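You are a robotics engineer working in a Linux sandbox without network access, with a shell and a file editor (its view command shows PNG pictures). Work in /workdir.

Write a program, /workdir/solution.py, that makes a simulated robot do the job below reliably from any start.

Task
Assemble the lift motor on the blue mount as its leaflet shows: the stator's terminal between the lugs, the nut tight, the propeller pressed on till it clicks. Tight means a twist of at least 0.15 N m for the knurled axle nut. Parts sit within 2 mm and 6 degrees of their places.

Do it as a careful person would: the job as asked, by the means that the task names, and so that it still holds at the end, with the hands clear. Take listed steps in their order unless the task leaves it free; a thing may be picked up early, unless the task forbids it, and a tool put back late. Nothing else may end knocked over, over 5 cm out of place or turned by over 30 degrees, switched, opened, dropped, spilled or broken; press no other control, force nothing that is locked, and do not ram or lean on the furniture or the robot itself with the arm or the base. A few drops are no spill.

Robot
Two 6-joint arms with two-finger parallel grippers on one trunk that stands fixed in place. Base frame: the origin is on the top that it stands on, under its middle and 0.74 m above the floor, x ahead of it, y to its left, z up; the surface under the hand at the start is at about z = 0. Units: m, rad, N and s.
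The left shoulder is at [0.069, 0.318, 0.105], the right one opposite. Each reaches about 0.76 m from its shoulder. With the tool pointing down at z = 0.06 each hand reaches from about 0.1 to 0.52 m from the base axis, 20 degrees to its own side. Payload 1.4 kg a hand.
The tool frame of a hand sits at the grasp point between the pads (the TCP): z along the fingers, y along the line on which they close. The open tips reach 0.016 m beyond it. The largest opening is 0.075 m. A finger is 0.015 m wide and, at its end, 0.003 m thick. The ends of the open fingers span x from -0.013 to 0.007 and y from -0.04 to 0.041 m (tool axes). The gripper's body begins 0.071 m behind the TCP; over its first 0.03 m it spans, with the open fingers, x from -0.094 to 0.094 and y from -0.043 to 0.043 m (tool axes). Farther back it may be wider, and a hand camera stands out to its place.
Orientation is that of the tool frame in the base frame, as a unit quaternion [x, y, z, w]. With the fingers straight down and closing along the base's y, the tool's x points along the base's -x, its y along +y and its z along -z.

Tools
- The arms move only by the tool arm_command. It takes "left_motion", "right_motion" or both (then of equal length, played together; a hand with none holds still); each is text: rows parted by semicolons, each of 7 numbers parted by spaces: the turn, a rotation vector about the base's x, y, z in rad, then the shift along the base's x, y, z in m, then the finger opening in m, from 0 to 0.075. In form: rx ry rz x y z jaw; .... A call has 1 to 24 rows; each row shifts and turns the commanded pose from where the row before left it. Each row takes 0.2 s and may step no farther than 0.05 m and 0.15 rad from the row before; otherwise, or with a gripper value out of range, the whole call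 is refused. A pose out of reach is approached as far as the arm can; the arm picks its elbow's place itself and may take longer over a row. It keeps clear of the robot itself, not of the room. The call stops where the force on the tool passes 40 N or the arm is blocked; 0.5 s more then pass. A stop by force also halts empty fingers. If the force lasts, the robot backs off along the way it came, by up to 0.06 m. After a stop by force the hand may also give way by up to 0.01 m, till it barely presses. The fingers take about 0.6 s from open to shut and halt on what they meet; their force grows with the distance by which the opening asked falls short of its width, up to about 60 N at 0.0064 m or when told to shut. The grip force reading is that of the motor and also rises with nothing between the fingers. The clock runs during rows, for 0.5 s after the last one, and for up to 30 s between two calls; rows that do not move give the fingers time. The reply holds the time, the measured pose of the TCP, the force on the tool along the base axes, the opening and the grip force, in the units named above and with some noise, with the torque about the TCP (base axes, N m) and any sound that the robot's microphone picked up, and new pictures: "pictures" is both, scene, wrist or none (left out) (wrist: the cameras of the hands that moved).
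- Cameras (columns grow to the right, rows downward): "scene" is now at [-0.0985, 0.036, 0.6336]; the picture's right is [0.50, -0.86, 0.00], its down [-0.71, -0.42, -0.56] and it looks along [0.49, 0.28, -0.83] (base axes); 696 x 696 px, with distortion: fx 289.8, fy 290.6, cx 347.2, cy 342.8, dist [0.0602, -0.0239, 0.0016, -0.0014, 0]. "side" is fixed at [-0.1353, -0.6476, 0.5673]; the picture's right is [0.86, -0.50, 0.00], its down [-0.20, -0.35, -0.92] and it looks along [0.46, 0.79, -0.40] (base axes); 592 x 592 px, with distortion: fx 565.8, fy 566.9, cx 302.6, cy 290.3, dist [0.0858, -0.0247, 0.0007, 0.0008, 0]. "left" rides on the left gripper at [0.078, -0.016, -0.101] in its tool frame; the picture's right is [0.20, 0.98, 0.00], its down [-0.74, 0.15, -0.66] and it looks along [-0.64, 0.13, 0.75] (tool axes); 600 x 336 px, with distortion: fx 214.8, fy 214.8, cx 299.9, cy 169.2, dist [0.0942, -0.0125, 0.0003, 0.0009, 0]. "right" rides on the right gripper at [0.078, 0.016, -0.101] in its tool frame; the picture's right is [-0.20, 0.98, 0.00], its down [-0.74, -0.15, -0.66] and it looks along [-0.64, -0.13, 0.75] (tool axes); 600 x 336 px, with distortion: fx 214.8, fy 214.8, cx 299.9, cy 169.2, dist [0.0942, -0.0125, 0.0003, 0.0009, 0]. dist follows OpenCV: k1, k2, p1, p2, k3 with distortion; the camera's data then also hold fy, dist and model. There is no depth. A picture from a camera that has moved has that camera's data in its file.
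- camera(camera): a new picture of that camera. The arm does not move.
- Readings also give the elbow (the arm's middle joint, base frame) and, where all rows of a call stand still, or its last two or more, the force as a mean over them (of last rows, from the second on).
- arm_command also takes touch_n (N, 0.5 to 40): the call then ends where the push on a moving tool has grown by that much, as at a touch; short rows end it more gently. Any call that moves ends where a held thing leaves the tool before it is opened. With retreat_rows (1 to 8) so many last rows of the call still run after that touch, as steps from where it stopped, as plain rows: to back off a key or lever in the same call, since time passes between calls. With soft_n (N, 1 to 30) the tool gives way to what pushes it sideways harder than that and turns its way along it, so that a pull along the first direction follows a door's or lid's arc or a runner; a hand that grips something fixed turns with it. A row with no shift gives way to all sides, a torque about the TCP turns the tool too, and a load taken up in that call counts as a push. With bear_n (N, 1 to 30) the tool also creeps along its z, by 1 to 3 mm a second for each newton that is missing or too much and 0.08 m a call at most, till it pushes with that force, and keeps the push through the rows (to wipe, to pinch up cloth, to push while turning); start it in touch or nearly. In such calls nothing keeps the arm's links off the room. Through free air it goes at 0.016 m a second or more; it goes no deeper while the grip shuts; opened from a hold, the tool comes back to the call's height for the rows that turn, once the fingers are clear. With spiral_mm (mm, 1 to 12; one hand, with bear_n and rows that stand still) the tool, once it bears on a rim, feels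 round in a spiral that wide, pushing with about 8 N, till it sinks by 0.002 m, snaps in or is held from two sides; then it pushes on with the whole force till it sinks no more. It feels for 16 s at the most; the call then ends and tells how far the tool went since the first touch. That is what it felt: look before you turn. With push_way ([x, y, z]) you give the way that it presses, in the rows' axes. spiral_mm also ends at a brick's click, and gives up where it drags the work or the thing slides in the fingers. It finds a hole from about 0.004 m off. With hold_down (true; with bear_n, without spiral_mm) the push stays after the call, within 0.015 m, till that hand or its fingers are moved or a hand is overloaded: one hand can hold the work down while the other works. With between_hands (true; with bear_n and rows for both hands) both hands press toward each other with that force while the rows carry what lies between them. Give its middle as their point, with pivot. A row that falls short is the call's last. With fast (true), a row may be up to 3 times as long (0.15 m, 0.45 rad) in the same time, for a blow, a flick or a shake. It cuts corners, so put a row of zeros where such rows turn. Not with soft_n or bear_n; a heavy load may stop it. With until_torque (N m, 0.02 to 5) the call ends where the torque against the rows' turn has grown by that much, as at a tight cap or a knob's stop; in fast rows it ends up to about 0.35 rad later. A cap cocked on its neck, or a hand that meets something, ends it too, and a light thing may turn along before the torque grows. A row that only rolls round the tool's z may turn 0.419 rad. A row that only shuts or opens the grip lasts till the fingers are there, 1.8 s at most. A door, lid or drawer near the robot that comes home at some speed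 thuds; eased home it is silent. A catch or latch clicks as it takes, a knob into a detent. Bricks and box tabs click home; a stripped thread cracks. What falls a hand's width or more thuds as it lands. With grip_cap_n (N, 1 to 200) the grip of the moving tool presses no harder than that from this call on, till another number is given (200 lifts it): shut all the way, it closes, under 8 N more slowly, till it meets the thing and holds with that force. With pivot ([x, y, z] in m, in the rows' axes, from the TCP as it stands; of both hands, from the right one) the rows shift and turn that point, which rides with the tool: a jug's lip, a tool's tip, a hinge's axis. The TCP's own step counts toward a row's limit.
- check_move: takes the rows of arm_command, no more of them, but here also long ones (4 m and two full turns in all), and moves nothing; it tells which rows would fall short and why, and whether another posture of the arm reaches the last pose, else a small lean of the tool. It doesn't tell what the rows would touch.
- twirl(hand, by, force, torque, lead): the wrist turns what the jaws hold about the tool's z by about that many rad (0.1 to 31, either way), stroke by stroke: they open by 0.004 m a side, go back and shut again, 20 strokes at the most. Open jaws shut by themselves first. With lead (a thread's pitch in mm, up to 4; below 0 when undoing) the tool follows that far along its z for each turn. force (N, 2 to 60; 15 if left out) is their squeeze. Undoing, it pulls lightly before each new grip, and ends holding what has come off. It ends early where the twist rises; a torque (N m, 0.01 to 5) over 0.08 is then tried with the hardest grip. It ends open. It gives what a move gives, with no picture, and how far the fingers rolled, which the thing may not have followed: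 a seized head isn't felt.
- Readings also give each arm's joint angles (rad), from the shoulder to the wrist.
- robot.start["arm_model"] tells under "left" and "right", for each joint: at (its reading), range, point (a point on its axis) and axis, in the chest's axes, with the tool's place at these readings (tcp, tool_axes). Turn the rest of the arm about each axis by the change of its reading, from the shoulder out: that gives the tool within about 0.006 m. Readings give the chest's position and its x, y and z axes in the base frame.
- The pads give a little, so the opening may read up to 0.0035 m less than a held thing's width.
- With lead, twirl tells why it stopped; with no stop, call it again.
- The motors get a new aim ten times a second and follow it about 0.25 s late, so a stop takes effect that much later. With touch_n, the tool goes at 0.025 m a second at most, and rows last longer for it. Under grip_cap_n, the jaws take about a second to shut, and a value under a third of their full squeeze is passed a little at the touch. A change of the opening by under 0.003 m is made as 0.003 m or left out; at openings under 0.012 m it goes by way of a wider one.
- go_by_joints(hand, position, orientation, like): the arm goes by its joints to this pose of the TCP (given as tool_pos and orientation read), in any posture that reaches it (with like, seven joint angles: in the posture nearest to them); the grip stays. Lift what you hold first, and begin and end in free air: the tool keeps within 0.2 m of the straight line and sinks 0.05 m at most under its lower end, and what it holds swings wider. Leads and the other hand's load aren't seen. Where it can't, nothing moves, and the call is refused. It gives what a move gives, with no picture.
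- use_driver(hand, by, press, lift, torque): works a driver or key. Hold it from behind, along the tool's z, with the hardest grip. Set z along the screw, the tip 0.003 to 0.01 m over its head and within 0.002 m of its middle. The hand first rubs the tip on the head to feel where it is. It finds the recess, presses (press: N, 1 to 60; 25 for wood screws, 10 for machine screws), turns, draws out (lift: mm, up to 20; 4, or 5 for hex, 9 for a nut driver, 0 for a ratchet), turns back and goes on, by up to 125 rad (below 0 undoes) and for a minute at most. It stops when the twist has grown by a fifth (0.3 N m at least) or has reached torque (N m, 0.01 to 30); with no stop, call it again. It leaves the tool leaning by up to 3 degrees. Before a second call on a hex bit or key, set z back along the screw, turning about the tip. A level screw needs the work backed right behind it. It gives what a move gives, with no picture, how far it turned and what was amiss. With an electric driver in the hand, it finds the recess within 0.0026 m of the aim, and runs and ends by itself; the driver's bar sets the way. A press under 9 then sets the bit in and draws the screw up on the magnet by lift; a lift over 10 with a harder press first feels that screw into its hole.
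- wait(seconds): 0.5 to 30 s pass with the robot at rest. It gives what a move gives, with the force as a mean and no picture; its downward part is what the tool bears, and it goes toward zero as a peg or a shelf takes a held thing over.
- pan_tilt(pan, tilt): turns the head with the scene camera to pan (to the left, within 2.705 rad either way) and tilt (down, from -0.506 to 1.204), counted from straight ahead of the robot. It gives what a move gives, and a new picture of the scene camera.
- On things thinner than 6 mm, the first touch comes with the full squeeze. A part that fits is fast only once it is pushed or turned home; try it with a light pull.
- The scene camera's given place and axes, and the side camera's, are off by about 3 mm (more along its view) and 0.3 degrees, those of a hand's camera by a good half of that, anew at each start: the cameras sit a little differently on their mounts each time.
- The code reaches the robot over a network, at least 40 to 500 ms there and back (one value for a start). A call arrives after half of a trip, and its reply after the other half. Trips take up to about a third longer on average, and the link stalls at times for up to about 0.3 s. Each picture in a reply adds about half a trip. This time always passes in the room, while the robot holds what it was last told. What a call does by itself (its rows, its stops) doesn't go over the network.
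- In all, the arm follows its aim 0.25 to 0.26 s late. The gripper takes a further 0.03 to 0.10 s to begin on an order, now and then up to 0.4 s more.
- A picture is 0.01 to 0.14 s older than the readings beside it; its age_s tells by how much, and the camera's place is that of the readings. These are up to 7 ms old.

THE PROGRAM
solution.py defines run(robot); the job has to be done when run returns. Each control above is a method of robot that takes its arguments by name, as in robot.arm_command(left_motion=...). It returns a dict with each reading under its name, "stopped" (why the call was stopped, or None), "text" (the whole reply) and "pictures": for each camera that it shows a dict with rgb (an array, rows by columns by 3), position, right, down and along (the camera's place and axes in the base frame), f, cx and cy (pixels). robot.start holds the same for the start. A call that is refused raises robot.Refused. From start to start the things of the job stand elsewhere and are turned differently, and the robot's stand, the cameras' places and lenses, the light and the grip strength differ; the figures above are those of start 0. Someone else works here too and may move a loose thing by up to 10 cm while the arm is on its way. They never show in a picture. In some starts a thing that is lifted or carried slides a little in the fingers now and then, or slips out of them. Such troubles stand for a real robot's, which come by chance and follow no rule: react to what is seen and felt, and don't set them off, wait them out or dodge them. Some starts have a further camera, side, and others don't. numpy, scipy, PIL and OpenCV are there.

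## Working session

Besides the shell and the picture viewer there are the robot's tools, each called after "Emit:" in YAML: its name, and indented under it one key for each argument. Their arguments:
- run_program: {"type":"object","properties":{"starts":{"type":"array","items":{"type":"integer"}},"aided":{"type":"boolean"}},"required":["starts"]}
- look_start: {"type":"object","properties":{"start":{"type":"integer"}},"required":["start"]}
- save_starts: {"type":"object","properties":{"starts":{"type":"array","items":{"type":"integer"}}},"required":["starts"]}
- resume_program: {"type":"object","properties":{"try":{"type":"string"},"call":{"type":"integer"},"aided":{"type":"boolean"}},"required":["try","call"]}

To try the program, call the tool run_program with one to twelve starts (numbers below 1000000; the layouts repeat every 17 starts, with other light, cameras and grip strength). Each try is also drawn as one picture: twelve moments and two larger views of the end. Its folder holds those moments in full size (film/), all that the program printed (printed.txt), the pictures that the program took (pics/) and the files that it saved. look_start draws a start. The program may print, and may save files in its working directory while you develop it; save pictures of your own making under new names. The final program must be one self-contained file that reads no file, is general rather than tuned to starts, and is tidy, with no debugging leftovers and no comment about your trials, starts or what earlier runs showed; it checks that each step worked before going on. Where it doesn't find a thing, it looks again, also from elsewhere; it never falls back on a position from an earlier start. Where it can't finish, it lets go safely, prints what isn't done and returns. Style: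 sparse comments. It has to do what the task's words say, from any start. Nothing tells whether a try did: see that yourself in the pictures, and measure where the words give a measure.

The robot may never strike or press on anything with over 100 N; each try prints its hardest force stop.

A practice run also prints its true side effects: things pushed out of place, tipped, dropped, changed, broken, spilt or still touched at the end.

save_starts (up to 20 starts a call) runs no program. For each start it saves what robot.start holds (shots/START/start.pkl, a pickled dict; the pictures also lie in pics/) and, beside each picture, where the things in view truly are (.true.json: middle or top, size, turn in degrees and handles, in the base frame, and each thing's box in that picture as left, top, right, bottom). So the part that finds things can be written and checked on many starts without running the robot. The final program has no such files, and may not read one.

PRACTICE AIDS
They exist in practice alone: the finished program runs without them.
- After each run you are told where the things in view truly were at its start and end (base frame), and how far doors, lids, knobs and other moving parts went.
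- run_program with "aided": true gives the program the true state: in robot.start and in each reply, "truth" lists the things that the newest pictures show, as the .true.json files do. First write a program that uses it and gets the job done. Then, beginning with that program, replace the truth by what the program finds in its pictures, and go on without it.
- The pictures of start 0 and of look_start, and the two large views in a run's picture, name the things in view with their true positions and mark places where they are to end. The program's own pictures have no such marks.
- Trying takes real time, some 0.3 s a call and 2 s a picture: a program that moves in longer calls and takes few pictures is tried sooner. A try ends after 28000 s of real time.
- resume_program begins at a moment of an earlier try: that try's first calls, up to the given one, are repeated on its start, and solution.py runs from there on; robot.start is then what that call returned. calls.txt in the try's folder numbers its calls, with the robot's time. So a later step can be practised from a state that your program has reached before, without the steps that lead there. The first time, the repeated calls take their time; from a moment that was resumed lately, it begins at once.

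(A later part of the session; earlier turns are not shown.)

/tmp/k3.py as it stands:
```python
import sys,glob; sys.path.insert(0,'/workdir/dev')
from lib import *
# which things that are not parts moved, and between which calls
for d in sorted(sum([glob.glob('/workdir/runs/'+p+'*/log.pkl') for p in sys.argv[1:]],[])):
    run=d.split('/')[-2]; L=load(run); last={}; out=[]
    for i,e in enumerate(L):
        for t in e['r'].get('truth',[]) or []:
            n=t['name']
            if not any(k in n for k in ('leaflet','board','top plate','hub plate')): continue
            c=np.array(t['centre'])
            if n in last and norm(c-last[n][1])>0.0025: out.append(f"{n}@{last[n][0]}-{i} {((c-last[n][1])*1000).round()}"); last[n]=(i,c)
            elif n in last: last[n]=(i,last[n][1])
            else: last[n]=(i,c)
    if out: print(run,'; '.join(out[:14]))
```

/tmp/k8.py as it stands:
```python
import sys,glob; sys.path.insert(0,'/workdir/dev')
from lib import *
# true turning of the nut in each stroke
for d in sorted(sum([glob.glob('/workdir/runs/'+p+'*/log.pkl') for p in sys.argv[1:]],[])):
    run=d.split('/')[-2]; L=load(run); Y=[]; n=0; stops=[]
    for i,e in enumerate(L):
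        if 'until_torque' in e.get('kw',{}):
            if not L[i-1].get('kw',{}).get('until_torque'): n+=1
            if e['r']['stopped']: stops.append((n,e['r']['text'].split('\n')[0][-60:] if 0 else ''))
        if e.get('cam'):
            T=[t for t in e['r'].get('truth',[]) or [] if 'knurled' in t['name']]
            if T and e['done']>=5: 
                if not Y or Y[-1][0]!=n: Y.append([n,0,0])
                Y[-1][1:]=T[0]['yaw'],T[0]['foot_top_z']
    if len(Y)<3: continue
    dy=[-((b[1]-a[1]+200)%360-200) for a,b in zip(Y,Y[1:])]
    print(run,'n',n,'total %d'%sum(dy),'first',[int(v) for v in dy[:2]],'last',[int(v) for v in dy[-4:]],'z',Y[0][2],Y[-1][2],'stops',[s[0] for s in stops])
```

Emit:
run_program:
  starts: [133,136,137,138,139,140,141,142,143,144]
  aided: true

```text
start 133: the program ran to its end; ended at 744 s after 422 calls; force stops 0; side effects: none; picture: runs/038_start133/film.png
truly, at the start (base frame, m): ball bearing middle [0.182, -0.076, 0.022], turned 92.0 degrees; ball bearing middle [0.242, -0.074, 0.022], turned 92.0 degrees; brass bearing spacer middle [0.184, -0.131, 0.023], turned 92.0 degrees; copper-wound stator middle [0.262, -0.15, 0.019], turned -88.0 degrees; rotor bell middle [0.509, -0.137, 0.014], turned -65.0 degrees; knurled axle nut middle [0.348, -0.116, 0.018], turned 61.0 degrees; spinner propeller middle [0.322, 0.2, 0.02], turned 120.0 degrees; red motor arm middle [0.374, -0.37, 0.039], turned 90.0 degrees; white motor arm middle [0.43, -0.37, 0.039], turned 90.0 degrees; white motor arm middle [0.318, -0.37, 0.039], turned 90.0 degrees; arm board middle [0.397, -0.37, 0.009], turned -90.0 degrees; top plate middle [0.512, -0.37, 0.023], turned 0.0 degrees; red motor arm middle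 [0.262, -0.37, 0.039], turned 90.0 degrees; motor parts board middle [0.273, -0.118, 0.012], turned -88.0 degrees; lift motor leaflet middle [0.647, 0.163, 0.133], turned -91.0 degrees; quadcopter hub plate middle [0.375, -0.67, 0.024], turned -90.0 degrees
truly, at the end (base frame, m): ball bearing middle [0.367, 0.05, 0.055], turned 78.0 degrees; ball bearing middle [0.367, 0.05, 0.038], turned 89.0 degrees; brass bearing spacer middle [0.367, 0.05, 0.047], turned 87.0 degrees; copper-wound stator middle [0.358, 0.05, 0.041], turned -90.0 degrees; rotor bell middle [0.367, 0.05, 0.051], turned -11.0 degrees; knurled axle nut middle [0.367, 0.05, 0.069], turned 83.0 degrees; spinner propeller middle [0.367, 0.05, 0.079], turned 88.0 degrees; white motor arm middle [0.318, -0.37, 0.039], turned 90.0 degrees; red motor arm middle [0.374, -0.37, 0.039], turned 90.0 degrees; red motor arm middle [0.262, -0.37, 0.039], turned 90.0 degrees; white motor arm middle [0.43, -0.37, 0.039], turned 90.0 degrees; arm board middle [0.397, -0.37, 0.009], turned -90.0 degrees; top plate middle [0.512, -0.37, 0.023], turned 0.0 degrees; quadcopter hub plate middle [0.375, -0.67, 0.024], turned -90.0 degrees; motor parts board middle [0.273, -0.118, 0.012], turned -88.0 degrees; quadcopter leaflet middle [0.646, -0.67, 0.133], turned -90.0 degrees
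The lift motor is assembled.
calls 421 clock [738.4] []

start 136: the program ran to its end; ended at 788 s after 423 calls; force stops 0; side effects: none; picture: runs/038_start136/film.png
truly, at the start (base frame, m): ball bearing middle [0.211, 0.18, 0.022], turned 98.0 degrees; ball bearing middle [0.27, 0.188, 0.022], turned 98.0 degrees; brass bearing spacer middle [0.218, 0.126, 0.023], turned 98.0 degrees; copper-wound stator middle [0.3, 0.125, 0.019], turned 79.0 degrees; rotor bell middle [0.188, 0.401, 0.014], turned 139.0 degrees; knurled axle nut middle [0.396, 0.115, 0.018], turned 98.0 degrees; spinner propeller middle [0.303, 0.545, 0.02], turned -76.0 degrees; quadcopter hub plate middle [0.325, -0.37, 0.024], turned -90.0 degrees; quadcopter leaflet middle [0.596, -0.37, 0.133], turned -90.0 degrees; white motor arm middle [0.38, -0.07, 0.039], turned 90.0 degrees; arm board middle [0.347, -0.07, 0.009], turned -90.0 degrees; top plate middle [0.462, -0.07, 0.023], turned 0.0 degrees; red motor arm middle [0.324, -0.07, 0.039], turned 90.0 degrees; white motor arm middle [0.268, -0.07, 0.039], turned 90.0 degrees; red motor arm middle [0.212, -0.07, 0.039], turned 90.0 degrees; flight controller middle [0.412, -0.615, 0.016], turned -90.0 degrees
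truly, at the end (base frame, m): ball bearing middle [0.317, 0.35, 0.055], turned 152.0 degrees; ball bearing middle [0.317, 0.35, 0.038], turned 150.0 degrees; brass bearing spacer middle [0.317, 0.35, 0.047], turned 158.0 degrees; copper-wound stator middle [0.309, 0.35, 0.041], turned -90.0 degrees; rotor bell middle [0.316, 0.35, 0.051], turned 64.0 degrees; knurled axle nut middle [0.317, 0.35, 0.069], turned -175.0 degrees; spinner propeller middle [0.316, 0.35, 0.079], turned -92.0 degrees; quadcopter hub plate middle [0.325, -0.37, 0.024], turned -90.0 degrees; quadcopter leaflet middle [0.596, -0.37, 0.133], turned -90.0 degrees; clip-in battery middle [0.472, -0.612, 0.021], turned -90.0 degrees; green push-on propeller middle [0.307, -0.675, 0.022], turned 0.0 degrees; orange push-on propeller middle [0.357, -0.675, 0.022], turned 0.0 degrees; green push-on propeller middle [0.257, -0.675, 0.022], turned 0.0 degrees; propeller board middle [0.347, -0.675, 0.014], turned -90.0 degrees; orange push-on propeller middle [0.207, -0.675, 0.022], turned 0.0 degrees; arm board middle [0.347, -0.07, 0.009], turned -90.0 degrees
The lift motor is assembled.
calls 422 clock [784.0] []

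start 137: the program ran to its end; ended at 1306 s after 662 calls; force stops 0; side effects: none; picture: runs/038_start137/film.png
truly, at the start (base frame, m): ball bearing middle [0.235, -0.082, 0.022], turned 69.0 degrees; ball bearing middle [0.292, -0.103, 0.022], turned 69.0 degrees; brass bearing spacer middle [0.216, -0.134, 0.023], turned 69.0 degrees; copper-wound stator middle [0.28, -0.181, 0.019], turned -111.0 degrees; rotor bell middle [0.434, -0.067, 0.014], turned -126.0 degrees; knurled axle nut middle [0.363, -0.202, 0.018], turned -50.0 degrees; spinner propeller middle [0.348, 0.217, 0.02], turned 49.0 degrees; red motor arm middle [0.374, -0.37, 0.039], turned 90.0 degrees; white motor arm middle [0.43, -0.37, 0.039], turned 90.0 degrees; white motor arm middle [0.318, -0.37, 0.039], turned 90.0 degrees; arm board middle [0.397, -0.37, 0.009], turned -90.0 degrees; top plate middle [0.512, -0.37, 0.023], turned 0.0 degrees; red motor arm middle [0.262, -0.37, 0.039], turned 90.0 degrees; motor parts board middle [0.304, -0.156, 0.012], turned -111.0 degrees; lift motor leaflet middle [0.612, 0.005, 0.133], turned -92.0 degrees; quadcopter hub plate middle [0.375, -0.67, 0.024], turned -90.0 degrees
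truly, at the end (base frame, m): ball bearing middle [0.367, 0.05, 0.055], turned 65.0 degrees; ball bearing middle [0.367, 0.05, 0.038], turned 83.0 degrees; brass bearing spacer middle [0.367, 0.05, 0.047], turned 72.0 degrees; copper-wound stator middle [0.359, 0.05, 0.041], turned -89.0 degrees; rotor bell middle [0.367, 0.05, 0.051], turned -87.0 degrees; knurled axle nut middle [0.367, 0.05, 0.069], turned 176.0 degrees; spinner propeller middle [0.367, 0.05, 0.079], turned 87.0 degrees; white motor arm middle [0.318, -0.37, 0.039], turned 90.0 degrees; red motor arm middle [0.262, -0.37, 0.039], turned 90.0 degrees; red motor arm middle [0.374, -0.37, 0.039], turned 90.0 degrees; arm board middle [0.397, -0.37, 0.009], turned -90.0 degrees; white motor arm middle [0.43, -0.37, 0.039], turned 90.0 degrees; top plate middle [0.512, -0.37, 0.023], turned 0.0 degrees; motor parts board middle [0.304, -0.156, 0.012], turned -111.0 degrees; quadcopter hub plate middle [0.375, -0.67, 0.024], turned -90.0 degrees; red signal plug middle [-0.088, 0.311, 0.007], turned 0.0 degrees
The lift motor is assembled.
calls 660 clock [1298.6] ["158 MISHAP it isn't where it was", "254 MISHAP it isn't where it was", "265 MISHAP it isn't where it was", "438 MISHAP it doesn't stay upright"]

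start 138: the program ran to its end; ended at 588 s after 403 calls; force stops 0; side effects: none; picture: runs/038_start138/film.png
truly, at the start (base frame, m): ball bearing middle [0.206, 0.204, 0.022], turned 62.0 degrees; ball bearing middle [0.259, 0.176, 0.022], turned 62.0 degrees; brass bearing spacer middle [0.181, 0.156, 0.023], turned 62.0 degrees; copper-wound stator middle [0.248, 0.108, 0.019], turned 60.0 degrees; rotor bell middle [0.113, 0.04, 0.014], turned -107.0 degrees; knurled axle nut middle [0.352, 0.089, 0.018], turned -149.0 degrees; spinner propeller middle [0.318, 0.389, 0.02], turned 54.0 degrees; lift motor leaflet middle [0.579, 0.343, 0.133], turned -88.0 degrees; quadcopter hub plate middle [0.325, -0.42, 0.024], turned -90.0 degrees; white motor arm middle [0.38, -0.12, 0.039], turned 90.0 degrees; arm board middle [0.347, -0.12, 0.009], turned -90.0 degrees; top plate middle [0.462, -0.12, 0.023], turned 0.0 degrees; red motor arm middle [0.324, -0.12, 0.039], turned 90.0 degrees; quadcopter leaflet middle [0.596, -0.42, 0.133], turned -90.0 degrees; white motor arm middle [0.268, -0.12, 0.039], turned 90.0 degrees; motor parts board middle [0.265, 0.123, 0.012], turned -118.0 degrees
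truly, at the end (base frame, m): ball bearing middle [0.317, 0.3, 0.055], turned 47.0 degrees; ball bearing middle [0.317, 0.3, 0.038], turned 92.0 degrees; brass bearing spacer middle [0.317, 0.3, 0.047], turned 113.0 degrees; copper-wound stator middle [0.309, 0.3, 0.041], turned -90.0 degrees; rotor bell middle [0.316, 0.3, 0.051], turned -28.0 degrees; knurled axle nut middle [0.317, 0.3, 0.069], turned -111.0 degrees; spinner propeller middle [0.316, 0.3, 0.079], turned 89.0 degrees; quadcopter hub plate middle [0.325, -0.42, 0.024], turned -90.0 degrees; quadcopter leaflet middle [0.596, -0.42, 0.133], turned -90.0 degrees; arm board middle [0.347, -0.12, 0.009], turned -90.0 degrees; red motor arm middle [0.324, -0.12, 0.039], turned 90.0 degrees; white motor arm middle [0.268, -0.12, 0.039], turned 90.0 degrees; white motor arm middle [0.38, -0.12, 0.039], turned 90.0 degrees; flight controller middle [0.412, -0.665, 0.016], turned -90.0 degrees; red motor arm middle [0.212, -0.12, 0.039], turned 90.0 degrees; top plate middle [0.462, -0.12, 0.023], turned 0.0 degrees
The lift motor is assembled.
calls 402 clock [584.8] []

start 139: the program ran to its end; ended at 696 s after 476 calls; force stops 0; side effects: none; picture: runs/038_start139/film.png
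truly, at the start (base frame, m): ball bearing middle [0.307, -0.085, 0.022], turned 93.0 degrees; ball bearing middle [0.367, -0.083, 0.022], turned 93.0 degrees; brass bearing spacer middle [0.31, -0.14, 0.023], turned 93.0 degrees; copper-wound stator middle [0.388, -0.159, 0.019], turned -87.0 degrees; rotor bell middle [0.194, -0.111, 0.014], turned -178.0 degrees; knurled axle nut middle [0.486, -0.167, 0.018], turned 93.0 degrees; spinner propeller middle [0.241, 0.139, 0.02], turned -66.0 degrees; red motor arm middle [0.374, -0.37, 0.039], turned 90.0 degrees; white motor arm middle [0.43, -0.37, 0.039], turned 90.0 degrees; white motor arm middle [0.318, -0.37, 0.039], turned 90.0 degrees; arm board middle [0.397, -0.37, 0.009], turned -90.0 degrees; top plate middle [0.512, -0.37, 0.023], turned 0.0 degrees; red motor arm middle [0.262, -0.37, 0.039], turned 90.0 degrees; motor parts board middle [0.399, -0.126, 0.012], turned -87.0 degrees; lift motor leaflet middle [0.64, 0.013, 0.133], turned -91.0 degrees; quadcopter hub plate middle [0.375, -0.67, 0.024], turned -90.0 degrees
truly, at the end (base frame, m): ball bearing middle [0.367, 0.05, 0.055], turned 99.0 degrees; ball bearing middle [0.367, 0.05, 0.038], turned 109.0 degrees; brass bearing spacer middle [0.367, 0.05, 0.047], turned 111.0 degrees; copper-wound stator middle [0.359, 0.05, 0.041], turned -90.0 degrees; rotor bell middle [0.367, 0.051, 0.051], turned 175.0 degrees; knurled axle nut middle [0.367, 0.05, 0.069], turned 133.0 degrees; spinner propeller middle [0.367, 0.051, 0.079], turned -92.0 degrees; white motor arm middle [0.318, -0.37, 0.039], turned 90.0 degrees; red motor arm middle [0.374, -0.37, 0.039], turned 90.0 degrees; red motor arm middle [0.262, -0.37, 0.039], turned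 90.0 degrees; white motor arm middle [0.43, -0.37, 0.039], turned 90.0 degrees; arm board middle [0.397, -0.37, 0.009], turned -90.0 degrees; top plate middle [0.512, -0.37, 0.023], turned 0.0 degrees; quadcopter hub plate middle [0.375, -0.67, 0.024], turned -90.0 degrees; motor parts board middle [0.4, -0.127, 0.012], turned -87.0 degrees; red signal plug middle [-0.088, 0.311, 0.007], turned 0.0 degrees
The lift motor is assembled.
calls 475 clock [691.0] ["426 MISHAP the mount isn't in sight", "429 MISHAP the mount isn't in sight"]

start 140: the program ran to its end; ended at 806 s after 401 calls; force stops 0; side effects: none; picture: runs/038_start140/film.png
truly, at the start (base frame, m): ball bearing middle [0.259, -0.103, 0.022], turned 95.0 degrees; ball bearing middle [0.318, -0.097, 0.022], turned 95.0 degrees; brass bearing spacer middle [0.264, -0.158, 0.023], turned 95.0 degrees; copper-wound stator middle [0.359, -0.187, 0.019], turned 96.0 degrees; rotor bell middle [0.493, -0.141, 0.019], turned -3.0 degrees; knurled axle nut middle [0.42, -0.163, 0.018], turned 6.0 degrees; spinner propeller middle [0.427, 0.141, 0.02], turned -151.0 degrees; red motor arm middle [0.374, -0.37, 0.039], turned 90.0 degrees; white motor arm middle [0.43, -0.37, 0.039], turned 90.0 degrees; white motor arm middle [0.318, -0.37, 0.039], turned 90.0 degrees; arm board middle [0.397, -0.37, 0.009], turned -90.0 degrees; top plate middle [0.512, -0.37, 0.023], turned 0.0 degrees; red motor arm middle [0.262, -0.37, 0.039], turned 90.0 degrees; motor parts board middle [0.352, -0.139, 0.012], turned -85.0 degrees; lift motor leaflet middle [0.64, 0.038, 0.133], turned -90.0 degrees; quadcopter hub plate middle [0.375, -0.67, 0.024], turned -90.0 degrees
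truly, at the end (base frame, m): ball bearing middle [0.367, 0.05, 0.055], turned 97.0 degrees; ball bearing middle [0.367, 0.05, 0.038], turned 106.0 degrees; brass bearing spacer middle [0.367, 0.05, 0.047], turned 113.0 degrees; copper-wound stator middle [0.358, 0.05, 0.041], turned -90.0 degrees; rotor bell middle [0.367, 0.051, 0.051], turned 45.0 degrees; knurled axle nut middle [0.367, 0.05, 0.069], turned 25.0 degrees; spinner propeller middle [0.367, 0.051, 0.079], turned -91.0 degrees; white motor arm middle [0.318, -0.37, 0.039], turned 90.0 degrees; red motor arm middle [0.262, -0.37, 0.039], turned 90.0 degrees; red motor arm middle [0.374, -0.37, 0.039], turned 90.0 degrees; arm board middle [0.397, -0.37, 0.009], turned -90.0 degrees; white motor arm middle [0.43, -0.37, 0.039], turned 90.0 degrees; top plate middle [0.512, -0.37, 0.023], turned 0.0 degrees; motor parts board middle [0.352, -0.139, 0.012], turned -85.0 degrees; quadcopter hub plate middle [0.375, -0.67, 0.024], turned -90.0 degrees; red signal plug middle [-0.088, 0.311, 0.007], turned 0.0 degrees
The lift motor is assembled.
calls 400 clock [799.7] []

start 141: the program ran to its end; ended at 651 s after 369 calls; force stops 0; side effects: none; picture: runs/038_start141/film.png
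truly, at the start (base frame, m): ball bearing middle [0.13, 0.178, 0.022], turned 75.0 degrees; ball bearing middle [0.188, 0.163, 0.022], turned 75.0 degrees; brass bearing spacer middle [0.116, 0.125, 0.023], turned 75.0 degrees; copper-wound stator middle [0.174, 0.083, 0.019], turned 160.0 degrees; rotor bell middle [0.322, 0.175, 0.019], turned 40.0 degrees; knurled axle nut middle [0.301, 0.056, 0.018], turned -24.0 degrees; spinner propeller middle [0.269, 0.403, 0.02], turned -119.0 degrees; lift motor leaflet middle [0.527, 0.217, 0.133], turned -91.0 degrees; quadcopter leaflet middle [0.546, -0.42, 0.133], turned -90.0 degrees; top plate middle [0.412, -0.12, 0.023], turned 0.0 degrees; quadcopter hub plate middle [0.275, -0.42, 0.024], turned -90.0 degrees; white motor arm middle [0.33, -0.12, 0.039], turned 90.0 degrees; arm board middle [0.297, -0.12, 0.009], turned -90.0 degrees; red motor arm middle [0.274, -0.12, 0.039], turned 90.0 degrees; white motor arm middle [0.218, -0.12, 0.039], turned 90.0 degrees; motor parts board middle [0.205, 0.111, 0.012], turned -105.0 degrees
truly, at the end (base frame, m): ball bearing middle [0.267, 0.3, 0.038], turned 80.0 degrees; ball bearing middle [0.267, 0.3, 0.055], turned 121.0 degrees; brass bearing spacer middle [0.267, 0.3, 0.047], turned 114.0 degrees; copper-wound stator middle [0.259, 0.3, 0.041], turned -90.0 degrees; rotor bell middle [0.266, 0.299, 0.051], turned 114.0 degrees; knurled axle nut middle [0.267, 0.3, 0.069], turned 21.0 degrees; spinner propeller middle [0.266, 0.299, 0.079], turned -91.0 degrees; quadcopter hub plate middle [0.275, -0.42, 0.024], turned -90.0 degrees; quadcopter leaflet middle [0.546, -0.42, 0.133], turned -90.0 degrees; arm board middle [0.297, -0.12, 0.009], turned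 -90.0 degrees; flight controller middle [0.362, -0.665, 0.016], turned -90.0 degrees; white motor arm middle [0.33, -0.12, 0.039], turned 90.0 degrees; red motor arm middle [0.274, -0.12, 0.039], turned 90.0 degrees; clip-in battery middle [0.422, -0.662, 0.021], turned -90.0 degrees; white motor arm middle [0.218, -0.12, 0.039], turned 90.0 degrees; top plate middle [0.412, -0.12, 0.023], turned 0.0 degrees
The lift motor is assembled.
calls 368 clock [647.1] []

start 142: the program ran to its end; ended at 723 s after 494 calls; force stops 0; side effects: none; picture: runs/038_start142/film.png
truly, at the start (base frame, m): ball bearing middle [0.307, -0.091, 0.022], turned 84.0 degrees; ball bearing middle [0.367, -0.098, 0.022], turned 84.0 degrees; brass bearing spacer middle [0.302, -0.146, 0.023], turned 84.0 degrees; copper-wound stator middle [0.376, -0.176, 0.019], turned -96.0 degrees; rotor bell middle [0.263, -0.204, 0.02], turned 118.0 degrees; knurled axle nut middle [0.472, -0.199, 0.018], turned 84.0 degrees; spinner propeller middle [0.337, 0.224, 0.02], turned -55.0 degrees; red motor arm middle [0.374, -0.37, 0.039], turned 90.0 degrees; white motor arm middle [0.43, -0.37, 0.039], turned 90.0 degrees; white motor arm middle [0.318, -0.37, 0.039], turned 90.0 degrees; arm board middle [0.397, -0.37, 0.009], turned -90.0 degrees; top plate middle [0.512, -0.37, 0.023], turned 0.0 degrees; red motor arm middle [0.262, -0.37, 0.039], turned 90.0 degrees; motor parts board middle [0.392, -0.146, 0.012], turned -96.0 degrees; lift motor leaflet middle [0.643, 0.025, 0.133], turned -89.0 degrees; quadcopter hub plate middle [0.375, -0.67, 0.024], turned -90.0 degrees
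truly, at the end (base frame, m): ball bearing middle [0.367, 0.05, 0.055], turned 95.0 degrees; ball bearing middle [0.367, 0.05, 0.038], turned 95.0 degrees; brass bearing spacer middle [0.367, 0.05, 0.047], turned 101.0 degrees; copper-wound stator middle [0.359, 0.05, 0.041], turned -90.0 degrees; rotor bell middle [0.367, 0.05, 0.051], turned 162.0 degrees; knurled axle nut middle [0.367, 0.05, 0.069], turned 134.0 degrees; spinner propeller middle [0.367, 0.05, 0.079], turned -93.0 degrees; white motor arm middle [0.318, -0.37, 0.039], turned 90.0 degrees; red motor arm middle [0.374, -0.37, 0.039], turned 90.0 degrees; red motor arm middle [0.262, -0.37, 0.039], turned 90.0 degrees; arm board middle [0.397, -0.37, 0.009], turned -90.0 degrees; white motor arm middle [0.43, -0.37, 0.039], turned 90.0 degrees; top plate middle [0.512, -0.37, 0.023], turned 0.0 degrees; motor parts board middle [0.392, -0.146, 0.012], turned -96.0 degrees; quadcopter hub plate middle [0.375, -0.67, 0.024], turned -90.0 degrees; red signal plug middle [-0.088, 0.311, 0.007], turned 0.0 degrees
Not done: propeller (propeller: something held up the left arm).
calls 489 clock [712.4] ["   ! 226 arm_command ['stopped in row 5 (right hand): the held thing left the tool; the co", '226 MISHAP it slipped out of the fingers', "471 MISHAP it doesn't click", '473 MISHAP something held up the left arm', '475 MISHAP something held up the left arm', '477 MISHAP something held up the left arm', '479 MISHAP something held up the left arm', '481 MISHAP something held up the left arm', '483 MISHAP something held up the left arm', '485 MISHAP something held up the left arm', '487 MISHAP something held up the left arm', '489 MISHAP something held up the left arm']

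start 143: the program ran to its end; ended at 869 s after 425 calls; force stops 0; side effects: none; picture: runs/038_start143/film.png
truly, at the start (base frame, m): ball bearing middle [0.192, 0.167, 0.022], turned 85.0 degrees; ball bearing middle [0.252, 0.162, 0.022], turned 85.0 degrees; brass bearing spacer middle [0.188, 0.112, 0.023], turned 85.0 degrees; copper-wound stator middle [0.263, 0.084, 0.019], turned -95.0 degrees; rotor bell middle [0.324, 0.237, 0.018], turned 147.0 degrees; knurled axle nut middle [0.375, 0.052, 0.018], turned 105.0 degrees; spinner propeller middle [0.225, 0.443, 0.02], turned -6.0 degrees; lift motor leaflet middle [0.565, 0.244, 0.133], turned -98.0 degrees; quadcopter hub plate middle [0.325, -0.42, 0.024], turned -90.0 degrees; white motor arm middle [0.38, -0.12, 0.039], turned 90.0 degrees; arm board middle [0.347, -0.12, 0.009], turned -90.0 degrees; top plate middle [0.462, -0.12, 0.023], turned 0.0 degrees; red motor arm middle [0.324, -0.12, 0.039], turned 90.0 degrees; quadcopter leaflet middle [0.596, -0.42, 0.133], turned -90.0 degrees; white motor arm middle [0.268, -0.12, 0.039], turned 90.0 degrees; motor parts board middle [0.278, 0.115, 0.012], turned -95.0 degrees
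truly, at the end (base frame, m): ball bearing middle [0.317, 0.3, 0.038], turned 127.0 degrees; ball bearing middle [0.317, 0.3, 0.055], turned 118.0 degrees; brass bearing spacer middle [0.317, 0.3, 0.047], turned 142.0 degrees; copper-wound stator middle [0.308, 0.3, 0.041], turned -91.0 degrees; rotor bell middle [0.316, 0.3, 0.051], turned -121.0 degrees; knurled axle nut middle [0.317, 0.3, 0.069], turned 163.0 degrees; spinner propeller middle [0.316, 0.3, 0.079], turned -93.0 degrees; quadcopter hub plate middle [0.325, -0.42, 0.024], turned -90.0 degrees; quadcopter leaflet middle [0.596, -0.42, 0.133], turned -90.0 degrees; arm board middle [0.347, -0.12, 0.009], turned -90.0 degrees; red motor arm middle [0.324, -0.12, 0.039], turned 90.0 degrees; white motor arm middle [0.268, -0.12, 0.039], turned 90.0 degrees; white motor arm middle [0.38, -0.12, 0.039], turned 90.0 degrees; flight controller middle [0.412, -0.665, 0.016], turned -90.0 degrees; red motor arm middle [0.212, -0.12, 0.039], turned 90.0 degrees; clip-in battery middle [0.472, -0.662, 0.021], turned -90.0 degrees
The lift motor is assembled.
calls 424 clock [863.8] []

start 144: the program ran to its end; ended at 731 s after 432 calls; force stops 0; side effects: none; picture: runs/038_start144/film.png
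truly, at the start (base frame, m): ball bearing middle [0.301, -0.105, 0.022], turned 104.0 degrees; ball bearing middle [0.359, -0.091, 0.022], turned 104.0 degrees; brass bearing spacer middle [0.314, -0.159, 0.023], turned 104.0 degrees; copper-wound stator middle [0.394, -0.161, 0.019], turned -76.0 degrees; rotor bell middle [0.212, -0.003, 0.014], turned 10.0 degrees; knurled axle nut middle [0.492, -0.149, 0.018], turned 104.0 degrees; spinner propeller middle [0.319, 0.183, 0.02], turned 132.0 degrees; red motor arm middle [0.374, -0.37, 0.039], turned 90.0 degrees; white motor arm middle [0.43, -0.37, 0.039], turned 90.0 degrees; white motor arm middle [0.318, -0.37, 0.039], turned 90.0 degrees; arm board middle [0.397, -0.37, 0.009], turned -90.0 degrees; top plate middle [0.512, -0.37, 0.023], turned 0.0 degrees; red motor arm middle [0.262, -0.37, 0.039], turned 90.0 degrees; motor parts board middle [0.399, -0.127, 0.012], turned -76.0 degrees; lift motor leaflet middle [0.646, 0.05, 0.133], turned -90.0 degrees; quadcopter hub plate middle [0.375, -0.67, 0.024], turned -90.0 degrees
truly, at the end (base frame, m): ball bearing middle [0.367, 0.05, 0.055], turned 117.0 degrees; ball bearing middle [0.367, 0.05, 0.038], turned 122.0 degrees; brass bearing spacer middle [0.367, 0.05, 0.047], turned 121.0 degrees; copper-wound stator middle [0.359, 0.05, 0.041], turned -91.0 degrees; rotor bell middle [0.367, 0.051, 0.051], turned -22.0 degrees; knurled axle nut middle [0.367, 0.05, 0.069], turned 169.0 degrees; spinner propeller middle [0.367, 0.051, 0.079], turned 86.0 degrees; white motor arm middle [0.318, -0.37, 0.039], turned 90.0 degrees; red motor arm middle [0.262, -0.37, 0.039], turned 90.0 degrees; red motor arm middle [0.374, -0.37, 0.039], turned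 90.0 degrees; arm board middle [0.397, -0.37, 0.009], turned -90.0 degrees; white motor arm middle [0.43, -0.37, 0.039], turned 90.0 degrees; top plate middle [0.512, -0.37, 0.023], turned 0.0 degrees; quadcopter hub plate middle [0.375, -0.67, 0.024], turned -90.0 degrees; motor parts board middle [0.399, -0.127, 0.012], turned -75.0 degrees; red signal plug middle [-0.088, 0.311, 0.007], turned 0.0 degrees
The lift motor is assembled.
calls 430 clock [724.8] ["411 MISHAP the mount isn't in sight"]
```

```bash
cd /workdir && python /tmp/k8.py 038; python /tmp/k3.py 038; grep -h " twist" runs/038_start*/notes.txt | awk '{printf "%s/%s ", $3,$4} END{print ""}'; tail -60 runs/038_start142/notes.txt | cut -c1-200
```

```text
038_start133 n 19 total 2151 first [123, 122] last [134, 130, 18, 5] z [0.067, 0.086] [0.06, 0.079] stops [18, 19]
038_start136 n 17 total 2157 first [121, 133] last [135, 135, 135, 58] z [0.067, 0.086] [0.06, 0.079] stops [17]
038_start137 n 18 total 2160 first [120, 133] last [131, 126, 122, 0] z [0.067, 0.086] [0.06, 0.079] stops [18]
038_start138 n 18 total 2160 first [124, 118] last [134, 127, 124, 4] z [0.067, 0.086] [0.06, 0.079] stops [18]
038_start139 n 19 total 2160 first [121, 127] last [135, 128, 4, 18] z [0.067, 0.086] [0.06, 0.079] stops [18, 19]
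038_start140 n 17 total 2161 first [125, 115] last [135, 134, 135, 79] z [0.067, 0.086] [0.06, 0.079] stops [17]
038_start141 n 17 total 2161 first [125, 118] last [135, 136, 135, 118] z [0.067, 0.086] [0.06, 0.079] stops [17]
038_start142 n 18 total 2155 first [118, 133] last [116, 129, 126, 28] z [0.067, 0.086] [0.06, 0.079] stops [18]
038_start143 n 18 total 2156 first [125, 119] last [125, 118, 134, 22] z [0.067, 0.086] [0.06, 0.079] stops [18]
038_start144 n 17 total 2154 first [124, 117] last [133, 135, 135, 24] z [0.067, 0.086] [0.06, 0.079] stops [17]
0.230/-0.028 0.260/-0.041 0.280/-0.035 0.280/-0.032 0.300/-0.039 0.340/-0.032 0.330/-0.035 0.620/-0.018 0.700/-0.011 0.700/-0.003 0.520/-0.022 0.630/-0.012 0.720/-0.007 0.190/-0.020 0.320/-0.032 0.330/-0.032 0.460/-0.015 0.670/-0.007 0.660/-0.005 0.670/-0.005 0.600/-0.004 0.640/0.000 0.650/-0.002 0.260/-0.048 0.270/-0.037 0.310/-0.040 0.300/-0.024 0.310/-0.023 0.320/-0.023 0.290/-0.038 0.270/-0.034 0.310/-0.034 
425  twist 0.260 -0.048
426  twist 0.270 -0.037
427  twist 0.310 -0.040
430 == propeller 0
434 inspect 0.809 0.696 [333.4 229.2 38.1] [826.4 563.2 -0.1] T(337 224 z0-40 t0 y-55.0)
434 plan left 0.166 0.030 0.351 0.177
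437 measure 0.810 [332.7 226.8 37.4] [1.1 -1.0] [802.3 597.0 -0.3] T(337 224 z0-40 t0 y-55.0)
437  miss [-3.1 -1.3 0.7]
439 measure 0.707 [332.4 226.8 37.5] [1.8 -1.9] [802.4 596.7 -0.4] T(337 224 z0-40 t0 y-55.0)
439  miss [0.2 -0.7 0.1]
441 measure 0.662 [331.2 225.1 38.9] [2.0 -2.9] [819.5 573.1 -0.0] T(337 224 z0-40 t0 y-55.0)
441  miss [1.7 -3.1 1.2]
443 measure 0.721 [331.8 225.7 38.7] [1.9 -3.3] [827.9 560.8 0.3] T(337 224 z0-40 t0 y-55.0)
443  miss [1.9 -0.1 0.6]
445 measure 0.676 [331.8 226.1 38.9] [2.0 -4.3] [826.4 563.1 0.7] T(337 224 z0-40 t0 y-55.0)
445  miss [0.6 0.2 0.9]
446 grip 0.037
447  held 0.545 [-0.6 -0.4 -18.9] [-32.9 -18.9] 0.595 [-0.8 -0.8 -19.0] 
451  held 0.545 [-0.9 -0.5 -18.9] [-31.0 -21.5] 0.568 [-1.3 -0.8 -18.5] 
451  foot 60 [1.1 -1.3 93.6] [1.8 -4.5] T(368 49 z91-134 t1 y-88.0)
453  held 0.442 [-0.9 -0.5 -18.8] [-30.2 -22.1] 0.488 [-0.9 -0.8 -18.7] 
453  foot 67 [0.4 2.9 84.9] [0.2 -3.3] T(368 53 z83-125 t0 y-92.0)
455  held 0.512 [-0.8 -0.6 -18.8] [-30.1 -20.9] 0.465 [-0.5 -0.5 -19.0] 
455  foot 67 [-0.2 0.9 84.8] [0.9 9.2] T(368 51 z82-125 t1 y-92.0)
457  held 0.595 [-0.7 -0.6 -18.8] [-29.9 -18.3] 0.643 [-0.7 -0.5 -18.8] 
457  foot 66 [0.5 -1.0 84.5] [0.2 16.6] T(368 50 z82-125 t1 y-92.0)
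459  held 0.643 [-0.8 -0.5 -18.8] [-29.5 -17.8] 0.595 [-0.3 -0.5 -19.1] 
459  foot 67 [0.7 -1.2 84.5] [-0.7 15.6] T(368 50 z82-125 t1 y-92.0)
461  held 0.595 [-0.8 -0.5 -18.8] [-28.9 -18.0] 0.558 [-0.4 -0.6 -18.9] 
461  foot 68 [0.1 0.2 84.9] [2.0 10.9] T(368 51 z82-125 t1 y-92.0)
462  enter [-1.7 0.5 -6.6] [-4.2 2.3 -0.5]
463  held 0.442 [-0.9 -0.5 -18.8] [-27.7 -16.7] 0.463 [-0.7 -0.3 -18.6] 
463  foot 66 [-0.5 0.6 73.1] [28.1 -8.7] T(368 51 z67-117 t2 y-92.0)
464  lower [-1.3 -0.0 65.6] [4.9 -3.0 3.5]
465  lower [-1.4 -0.3 64.1] [1.7 -1.4 9.5]
466  lower [-0.8 -0.2 63.6] [2.7 -1.7 12.7]
467  press [-1.8 0.8 61.7] [1.1 -0.8 19.0] 
468  press [-1.5 0.6 60.4] [0.0 1.0 22.7] 
469  press [-2.8 1.5 56.3] [-2.3 2.6 26.2] 
470  press [-3.4 2.0 53.2] [1.7 -0.7 36.1] 
   ! 471 arm_command ['heard: snap']
471 MISHAP it doesn't click
471 == propeller 1
473 MISHAP something held up the left arm
473 == propeller 2
475 MISHAP something held up the left arm
475 == propeller 3
477 MISHAP something held up the left arm
477 == propeller 4
479 MISHAP something held up the left arm
479 == propeller 5
481 MISHAP something held up the left arm
481 == propeller 6
483 MISHAP something held up the left arm
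483 == propeller 7
485 MISHAP something held up the left arm
485 == propeller 8
487 MISHAP something held up the left arm
487 == propeller 9
489 MISHAP something held up the left arm
```

View /workdir/runs/038_start142/film.png

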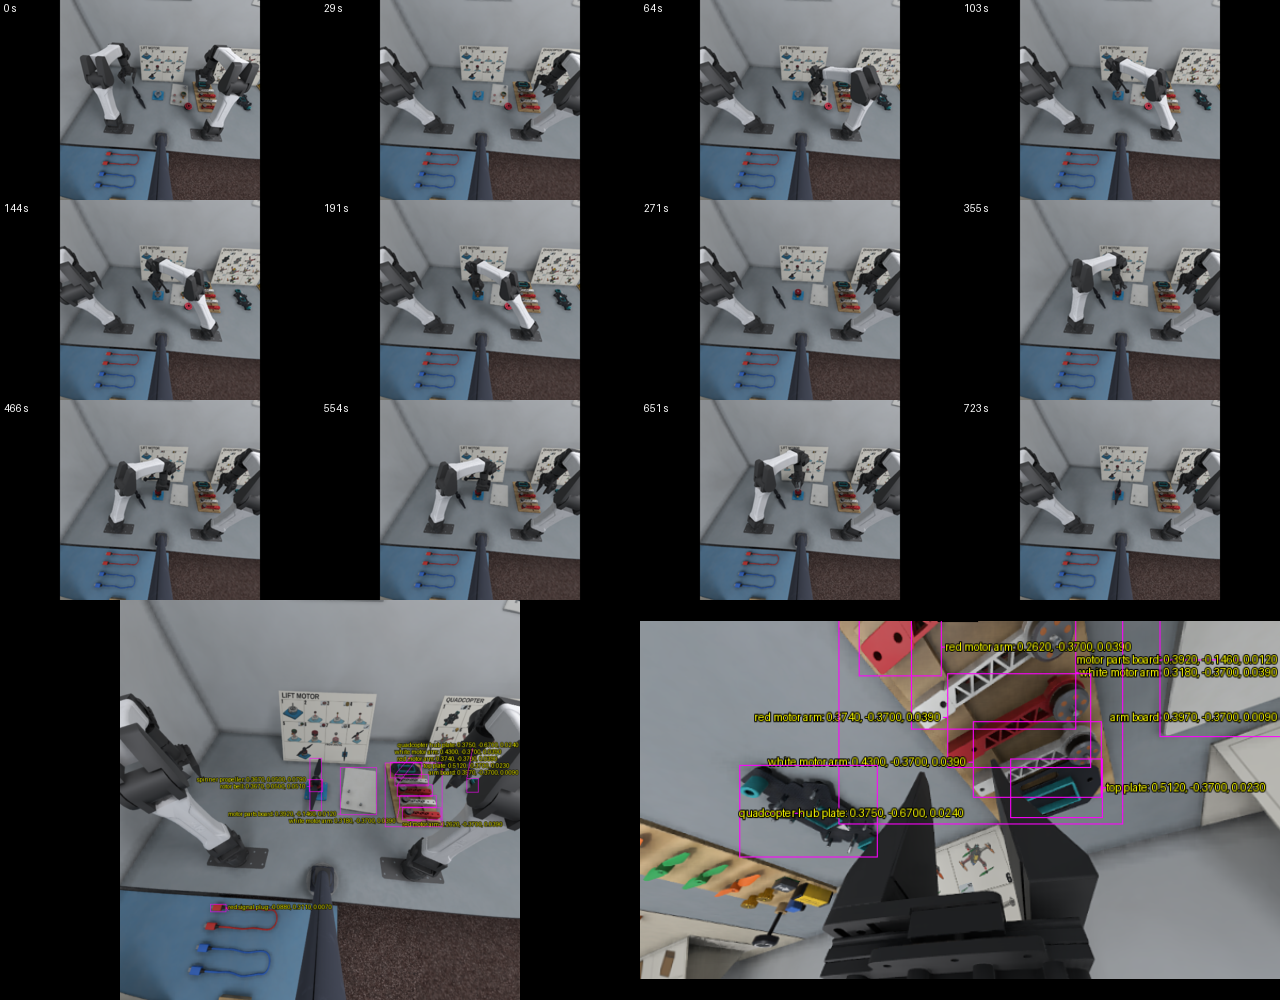

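```bash
cd /workdir && for d in runs/03[1348]_start*; do echo -n "$(basename $d): "; grep -E " press| lower" $d/notes.txt | tail -7 | grep -E " press" | awk '{gsub(/[\[\]]/,""); printf "z%s F%s %s | ", $5, $8, $9} END{print ""}'; done; cat dev/p7_plan.py | head -60
```

```text
031_start101: z60.3 F14.2  | z58.4 F20.8 snap | 
031_start85: z60.8 F14.3  | z59.1 F21.2 snap | 
031_start86: z58.8 F18.0 snap | 
031_start87: z61.7 F16.5  | z60.2 F24.0 snap | 
031_start88: z58.4 F15.5  | z56.4 F22.8 snap | 
031_start89: z58.1 F17.5  | z55.0 F22.1 snap | 
031_start90: z60.8 F17.3 snap | 
031_start91: z58.6 F15.8  | z56.5 F22.7 snap | 
031_start92: z60.5 F18.5 snap | 
031_start94: 
031_start96: z61.4 F16.1  | z60.3 F22.5 snap | 
031_start98: z58.1 F15.4  | z55.7 F22.0 snap | 
033_start112: z57.3 F17.3 snap | 
033_start113: z60.8 F14.7  | z59.6 F23.2 snap | 
033_start114: z57.1 F13.2 snap | 
033_start115: z56.7 F16.1  | z55.6 F23.0 snap | 
033_start116: z59.3 F17.2  | z57.6 F23.4 snap | 
033_start117: z58.3 F17.5 snap | 
033_start118: z60.3 F13.8  | z58.9 F22.1 snap | 
033_start119: z61.1 F15.0  | z59.4 F21.2 snap | 
033_start120: z58.8 F17.2  | z57.6 F23.8 snap | 
033_start121: z62.0 F14.6  | z61.0 F21.4 snap | 
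033_start122: z58.1 F16.5  | z55.6 F22.8 snap | 
033_start123: z59.3 F17.5  | z56.8 F22.1 snap | 
034_start124: z61.6 F15.2  | z60.7 F22.2 snap | 
034_start125: z58.2 F17.9 snap | 
034_start126: z61.5 F17.0  | z60.3 F22.7 snap | 
034_start127: z58.6 F15.8  | z57.9 F23.9 snap | 
034_start128: z58.8 F14.3  | z57.2 F22.6 snap | 
034_start129: z58.5 F15.5  | z56.5 F22.9 snap | 
034_start130: z61.0 F17.4  | z59.8 F24.5 snap | 
034_start131: z57.0 F14.7  | z55.3 F22.9 snap | 
034_start132: z58.7 F14.4  | z56.0 F21.3 snap | 
034_start133: z60.3 F16.2  | z58.7 F23.1 snap | 
034_start134: z58.1 F16.6 snap | 
034_start135: z59.9 F12.2  | z58.2 F19.3 snap | 
038_start133: z59.7 F17.9  | z57.0 F23.6 snap | 
038_start136: z60.4 F15.2  | z59.3 F21.8 snap | 
038_start137: z60.1 F15.0  | z58.8 F23.5 snap | 
038_start138: z60.8 F15.9  | z59.1 F23.0 snap | 
038_start139: z58.8 F16.4  | z56.1 F24.0 snap | 
038_start140: z58.0 F18.6 snap | 
038_start141: z62.8 F15.5  | z61.5 F22.0 snap | 
038_start142: z61.7 F19.0  | z60.4 F22.7  | z56.3 F26.2  | z53.2 F36.1  | 
038_start143: z61.4 F17.1  | z60.3 F22.9 snap | 
038_start144: z58.9 F18.0 snap | 


class Step:
    """How a part is fitted. Heights are those of its foot above the bench.

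    score, share, likeness: how well it has to match when sought, when seen close up, and after a fall.
    depth: how far below its top the fingertips go.
    entry: where it meets what guides it. release: where it is let go. seat: where it ends.
    """

    def __init__(self, shape, score, share, likeness, depth, entry, release, seat):
        self.shape, self.score, self.share, self.likeness = shape, score, share, likeness
        self.depth, self.entry, self.release, self.seat = depth, entry, release, seat
        self.top = seat + shape.height
        self.opening = min(2 * shape.radius + 0.024, OPEN)

    def grasp(self, place, R):
        """The TCP for holding the part with the tool's axes R."""
        depth = self.depth
        if place.top[2] - self.shape.height < 0.013:
            depth = min(depth, self.shape.height - 0.0017)
        return place.top - place.axis * (depth - 0.004) - R @ [0.001, 0, 0.012]


STEPS = [
    Step(BEARING, 0.82, 0.55, 0.45, 0.008, Mount.TIP, 0.045, 0.035),
    Step(SPACER, 0.78, 0.55, 0.62, 0.008, Mount.TIP, 0.047, 0.042),
    Step(BEARING, 0.82, 0.55, 0.45, 0.008, Mount.TIP, 0.054, 0.052),
    Step(STATOR, 0.60, 0.40, 0.47, 0.013, 0.0365, 0.030, 0.030),
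    Step(BELL, 0.82, 0.55, 0.60, 0.017, 0.058, 0.036, 0.0365),
    Step(NUT, 0.58, 0.35, 0.38, 0.009, Mount.TIP, 0.0668, 0.060),
    Step(PROPELLER, 0.72, 0.35, 0.58, 0.034, 0.079, 0.061, 0.059),
]
REVERSIBLE = (BEARING, SPACER, STATOR)
PITCHES = (0.03, 0.15, 0.25, 0.35, 0.47)
ROLLS = np.linspace(-1.8, 1.8, 19)


def footprint(shape, place):
    """A part as upright cylinders: x, y, radius, height."""
    cylinders = [[*place.top[:2], shape.radius, place.top[2] + 0.004]]
    if shape is PROPELLER:
        for along in np.arange(-0.125, 0.13, 0.025):
            cylinders.append([*(place.top + place.way * along)[:2], 0.016, place.top[2] - 0.02])
    return cylinders


class Planner:
    """Chooses how the hand is turned, so that it reaches and stays clear of things."""

    def __init__(self, arm, mount, done, obstacles, chance):
        self.arm, self.mount, self.chance = arm, mount, chance
        self.obstacles = np.array([[*arm.base[:2], 0.06, 0.3], [0, 0, 0.045, 0.7]] + obstacles)
        x, y, _ = mount.centre
        self.motor = np.array([[x, y, 0.004, Mount.TIP], [x, y, Mount.FLANGE_R, 0.033],
                               [*(mount.centre - flat(mount.yaw) * 0.034)[:2], 0.012, 0.037]]
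                              + [[*screw[:2], 0.005, screw[2]] for screw in mount.screws()]
                              + [[x, y, step.shape.radius, step.top] for step in done])

    def cost(self, p, R, gap, rise):
```

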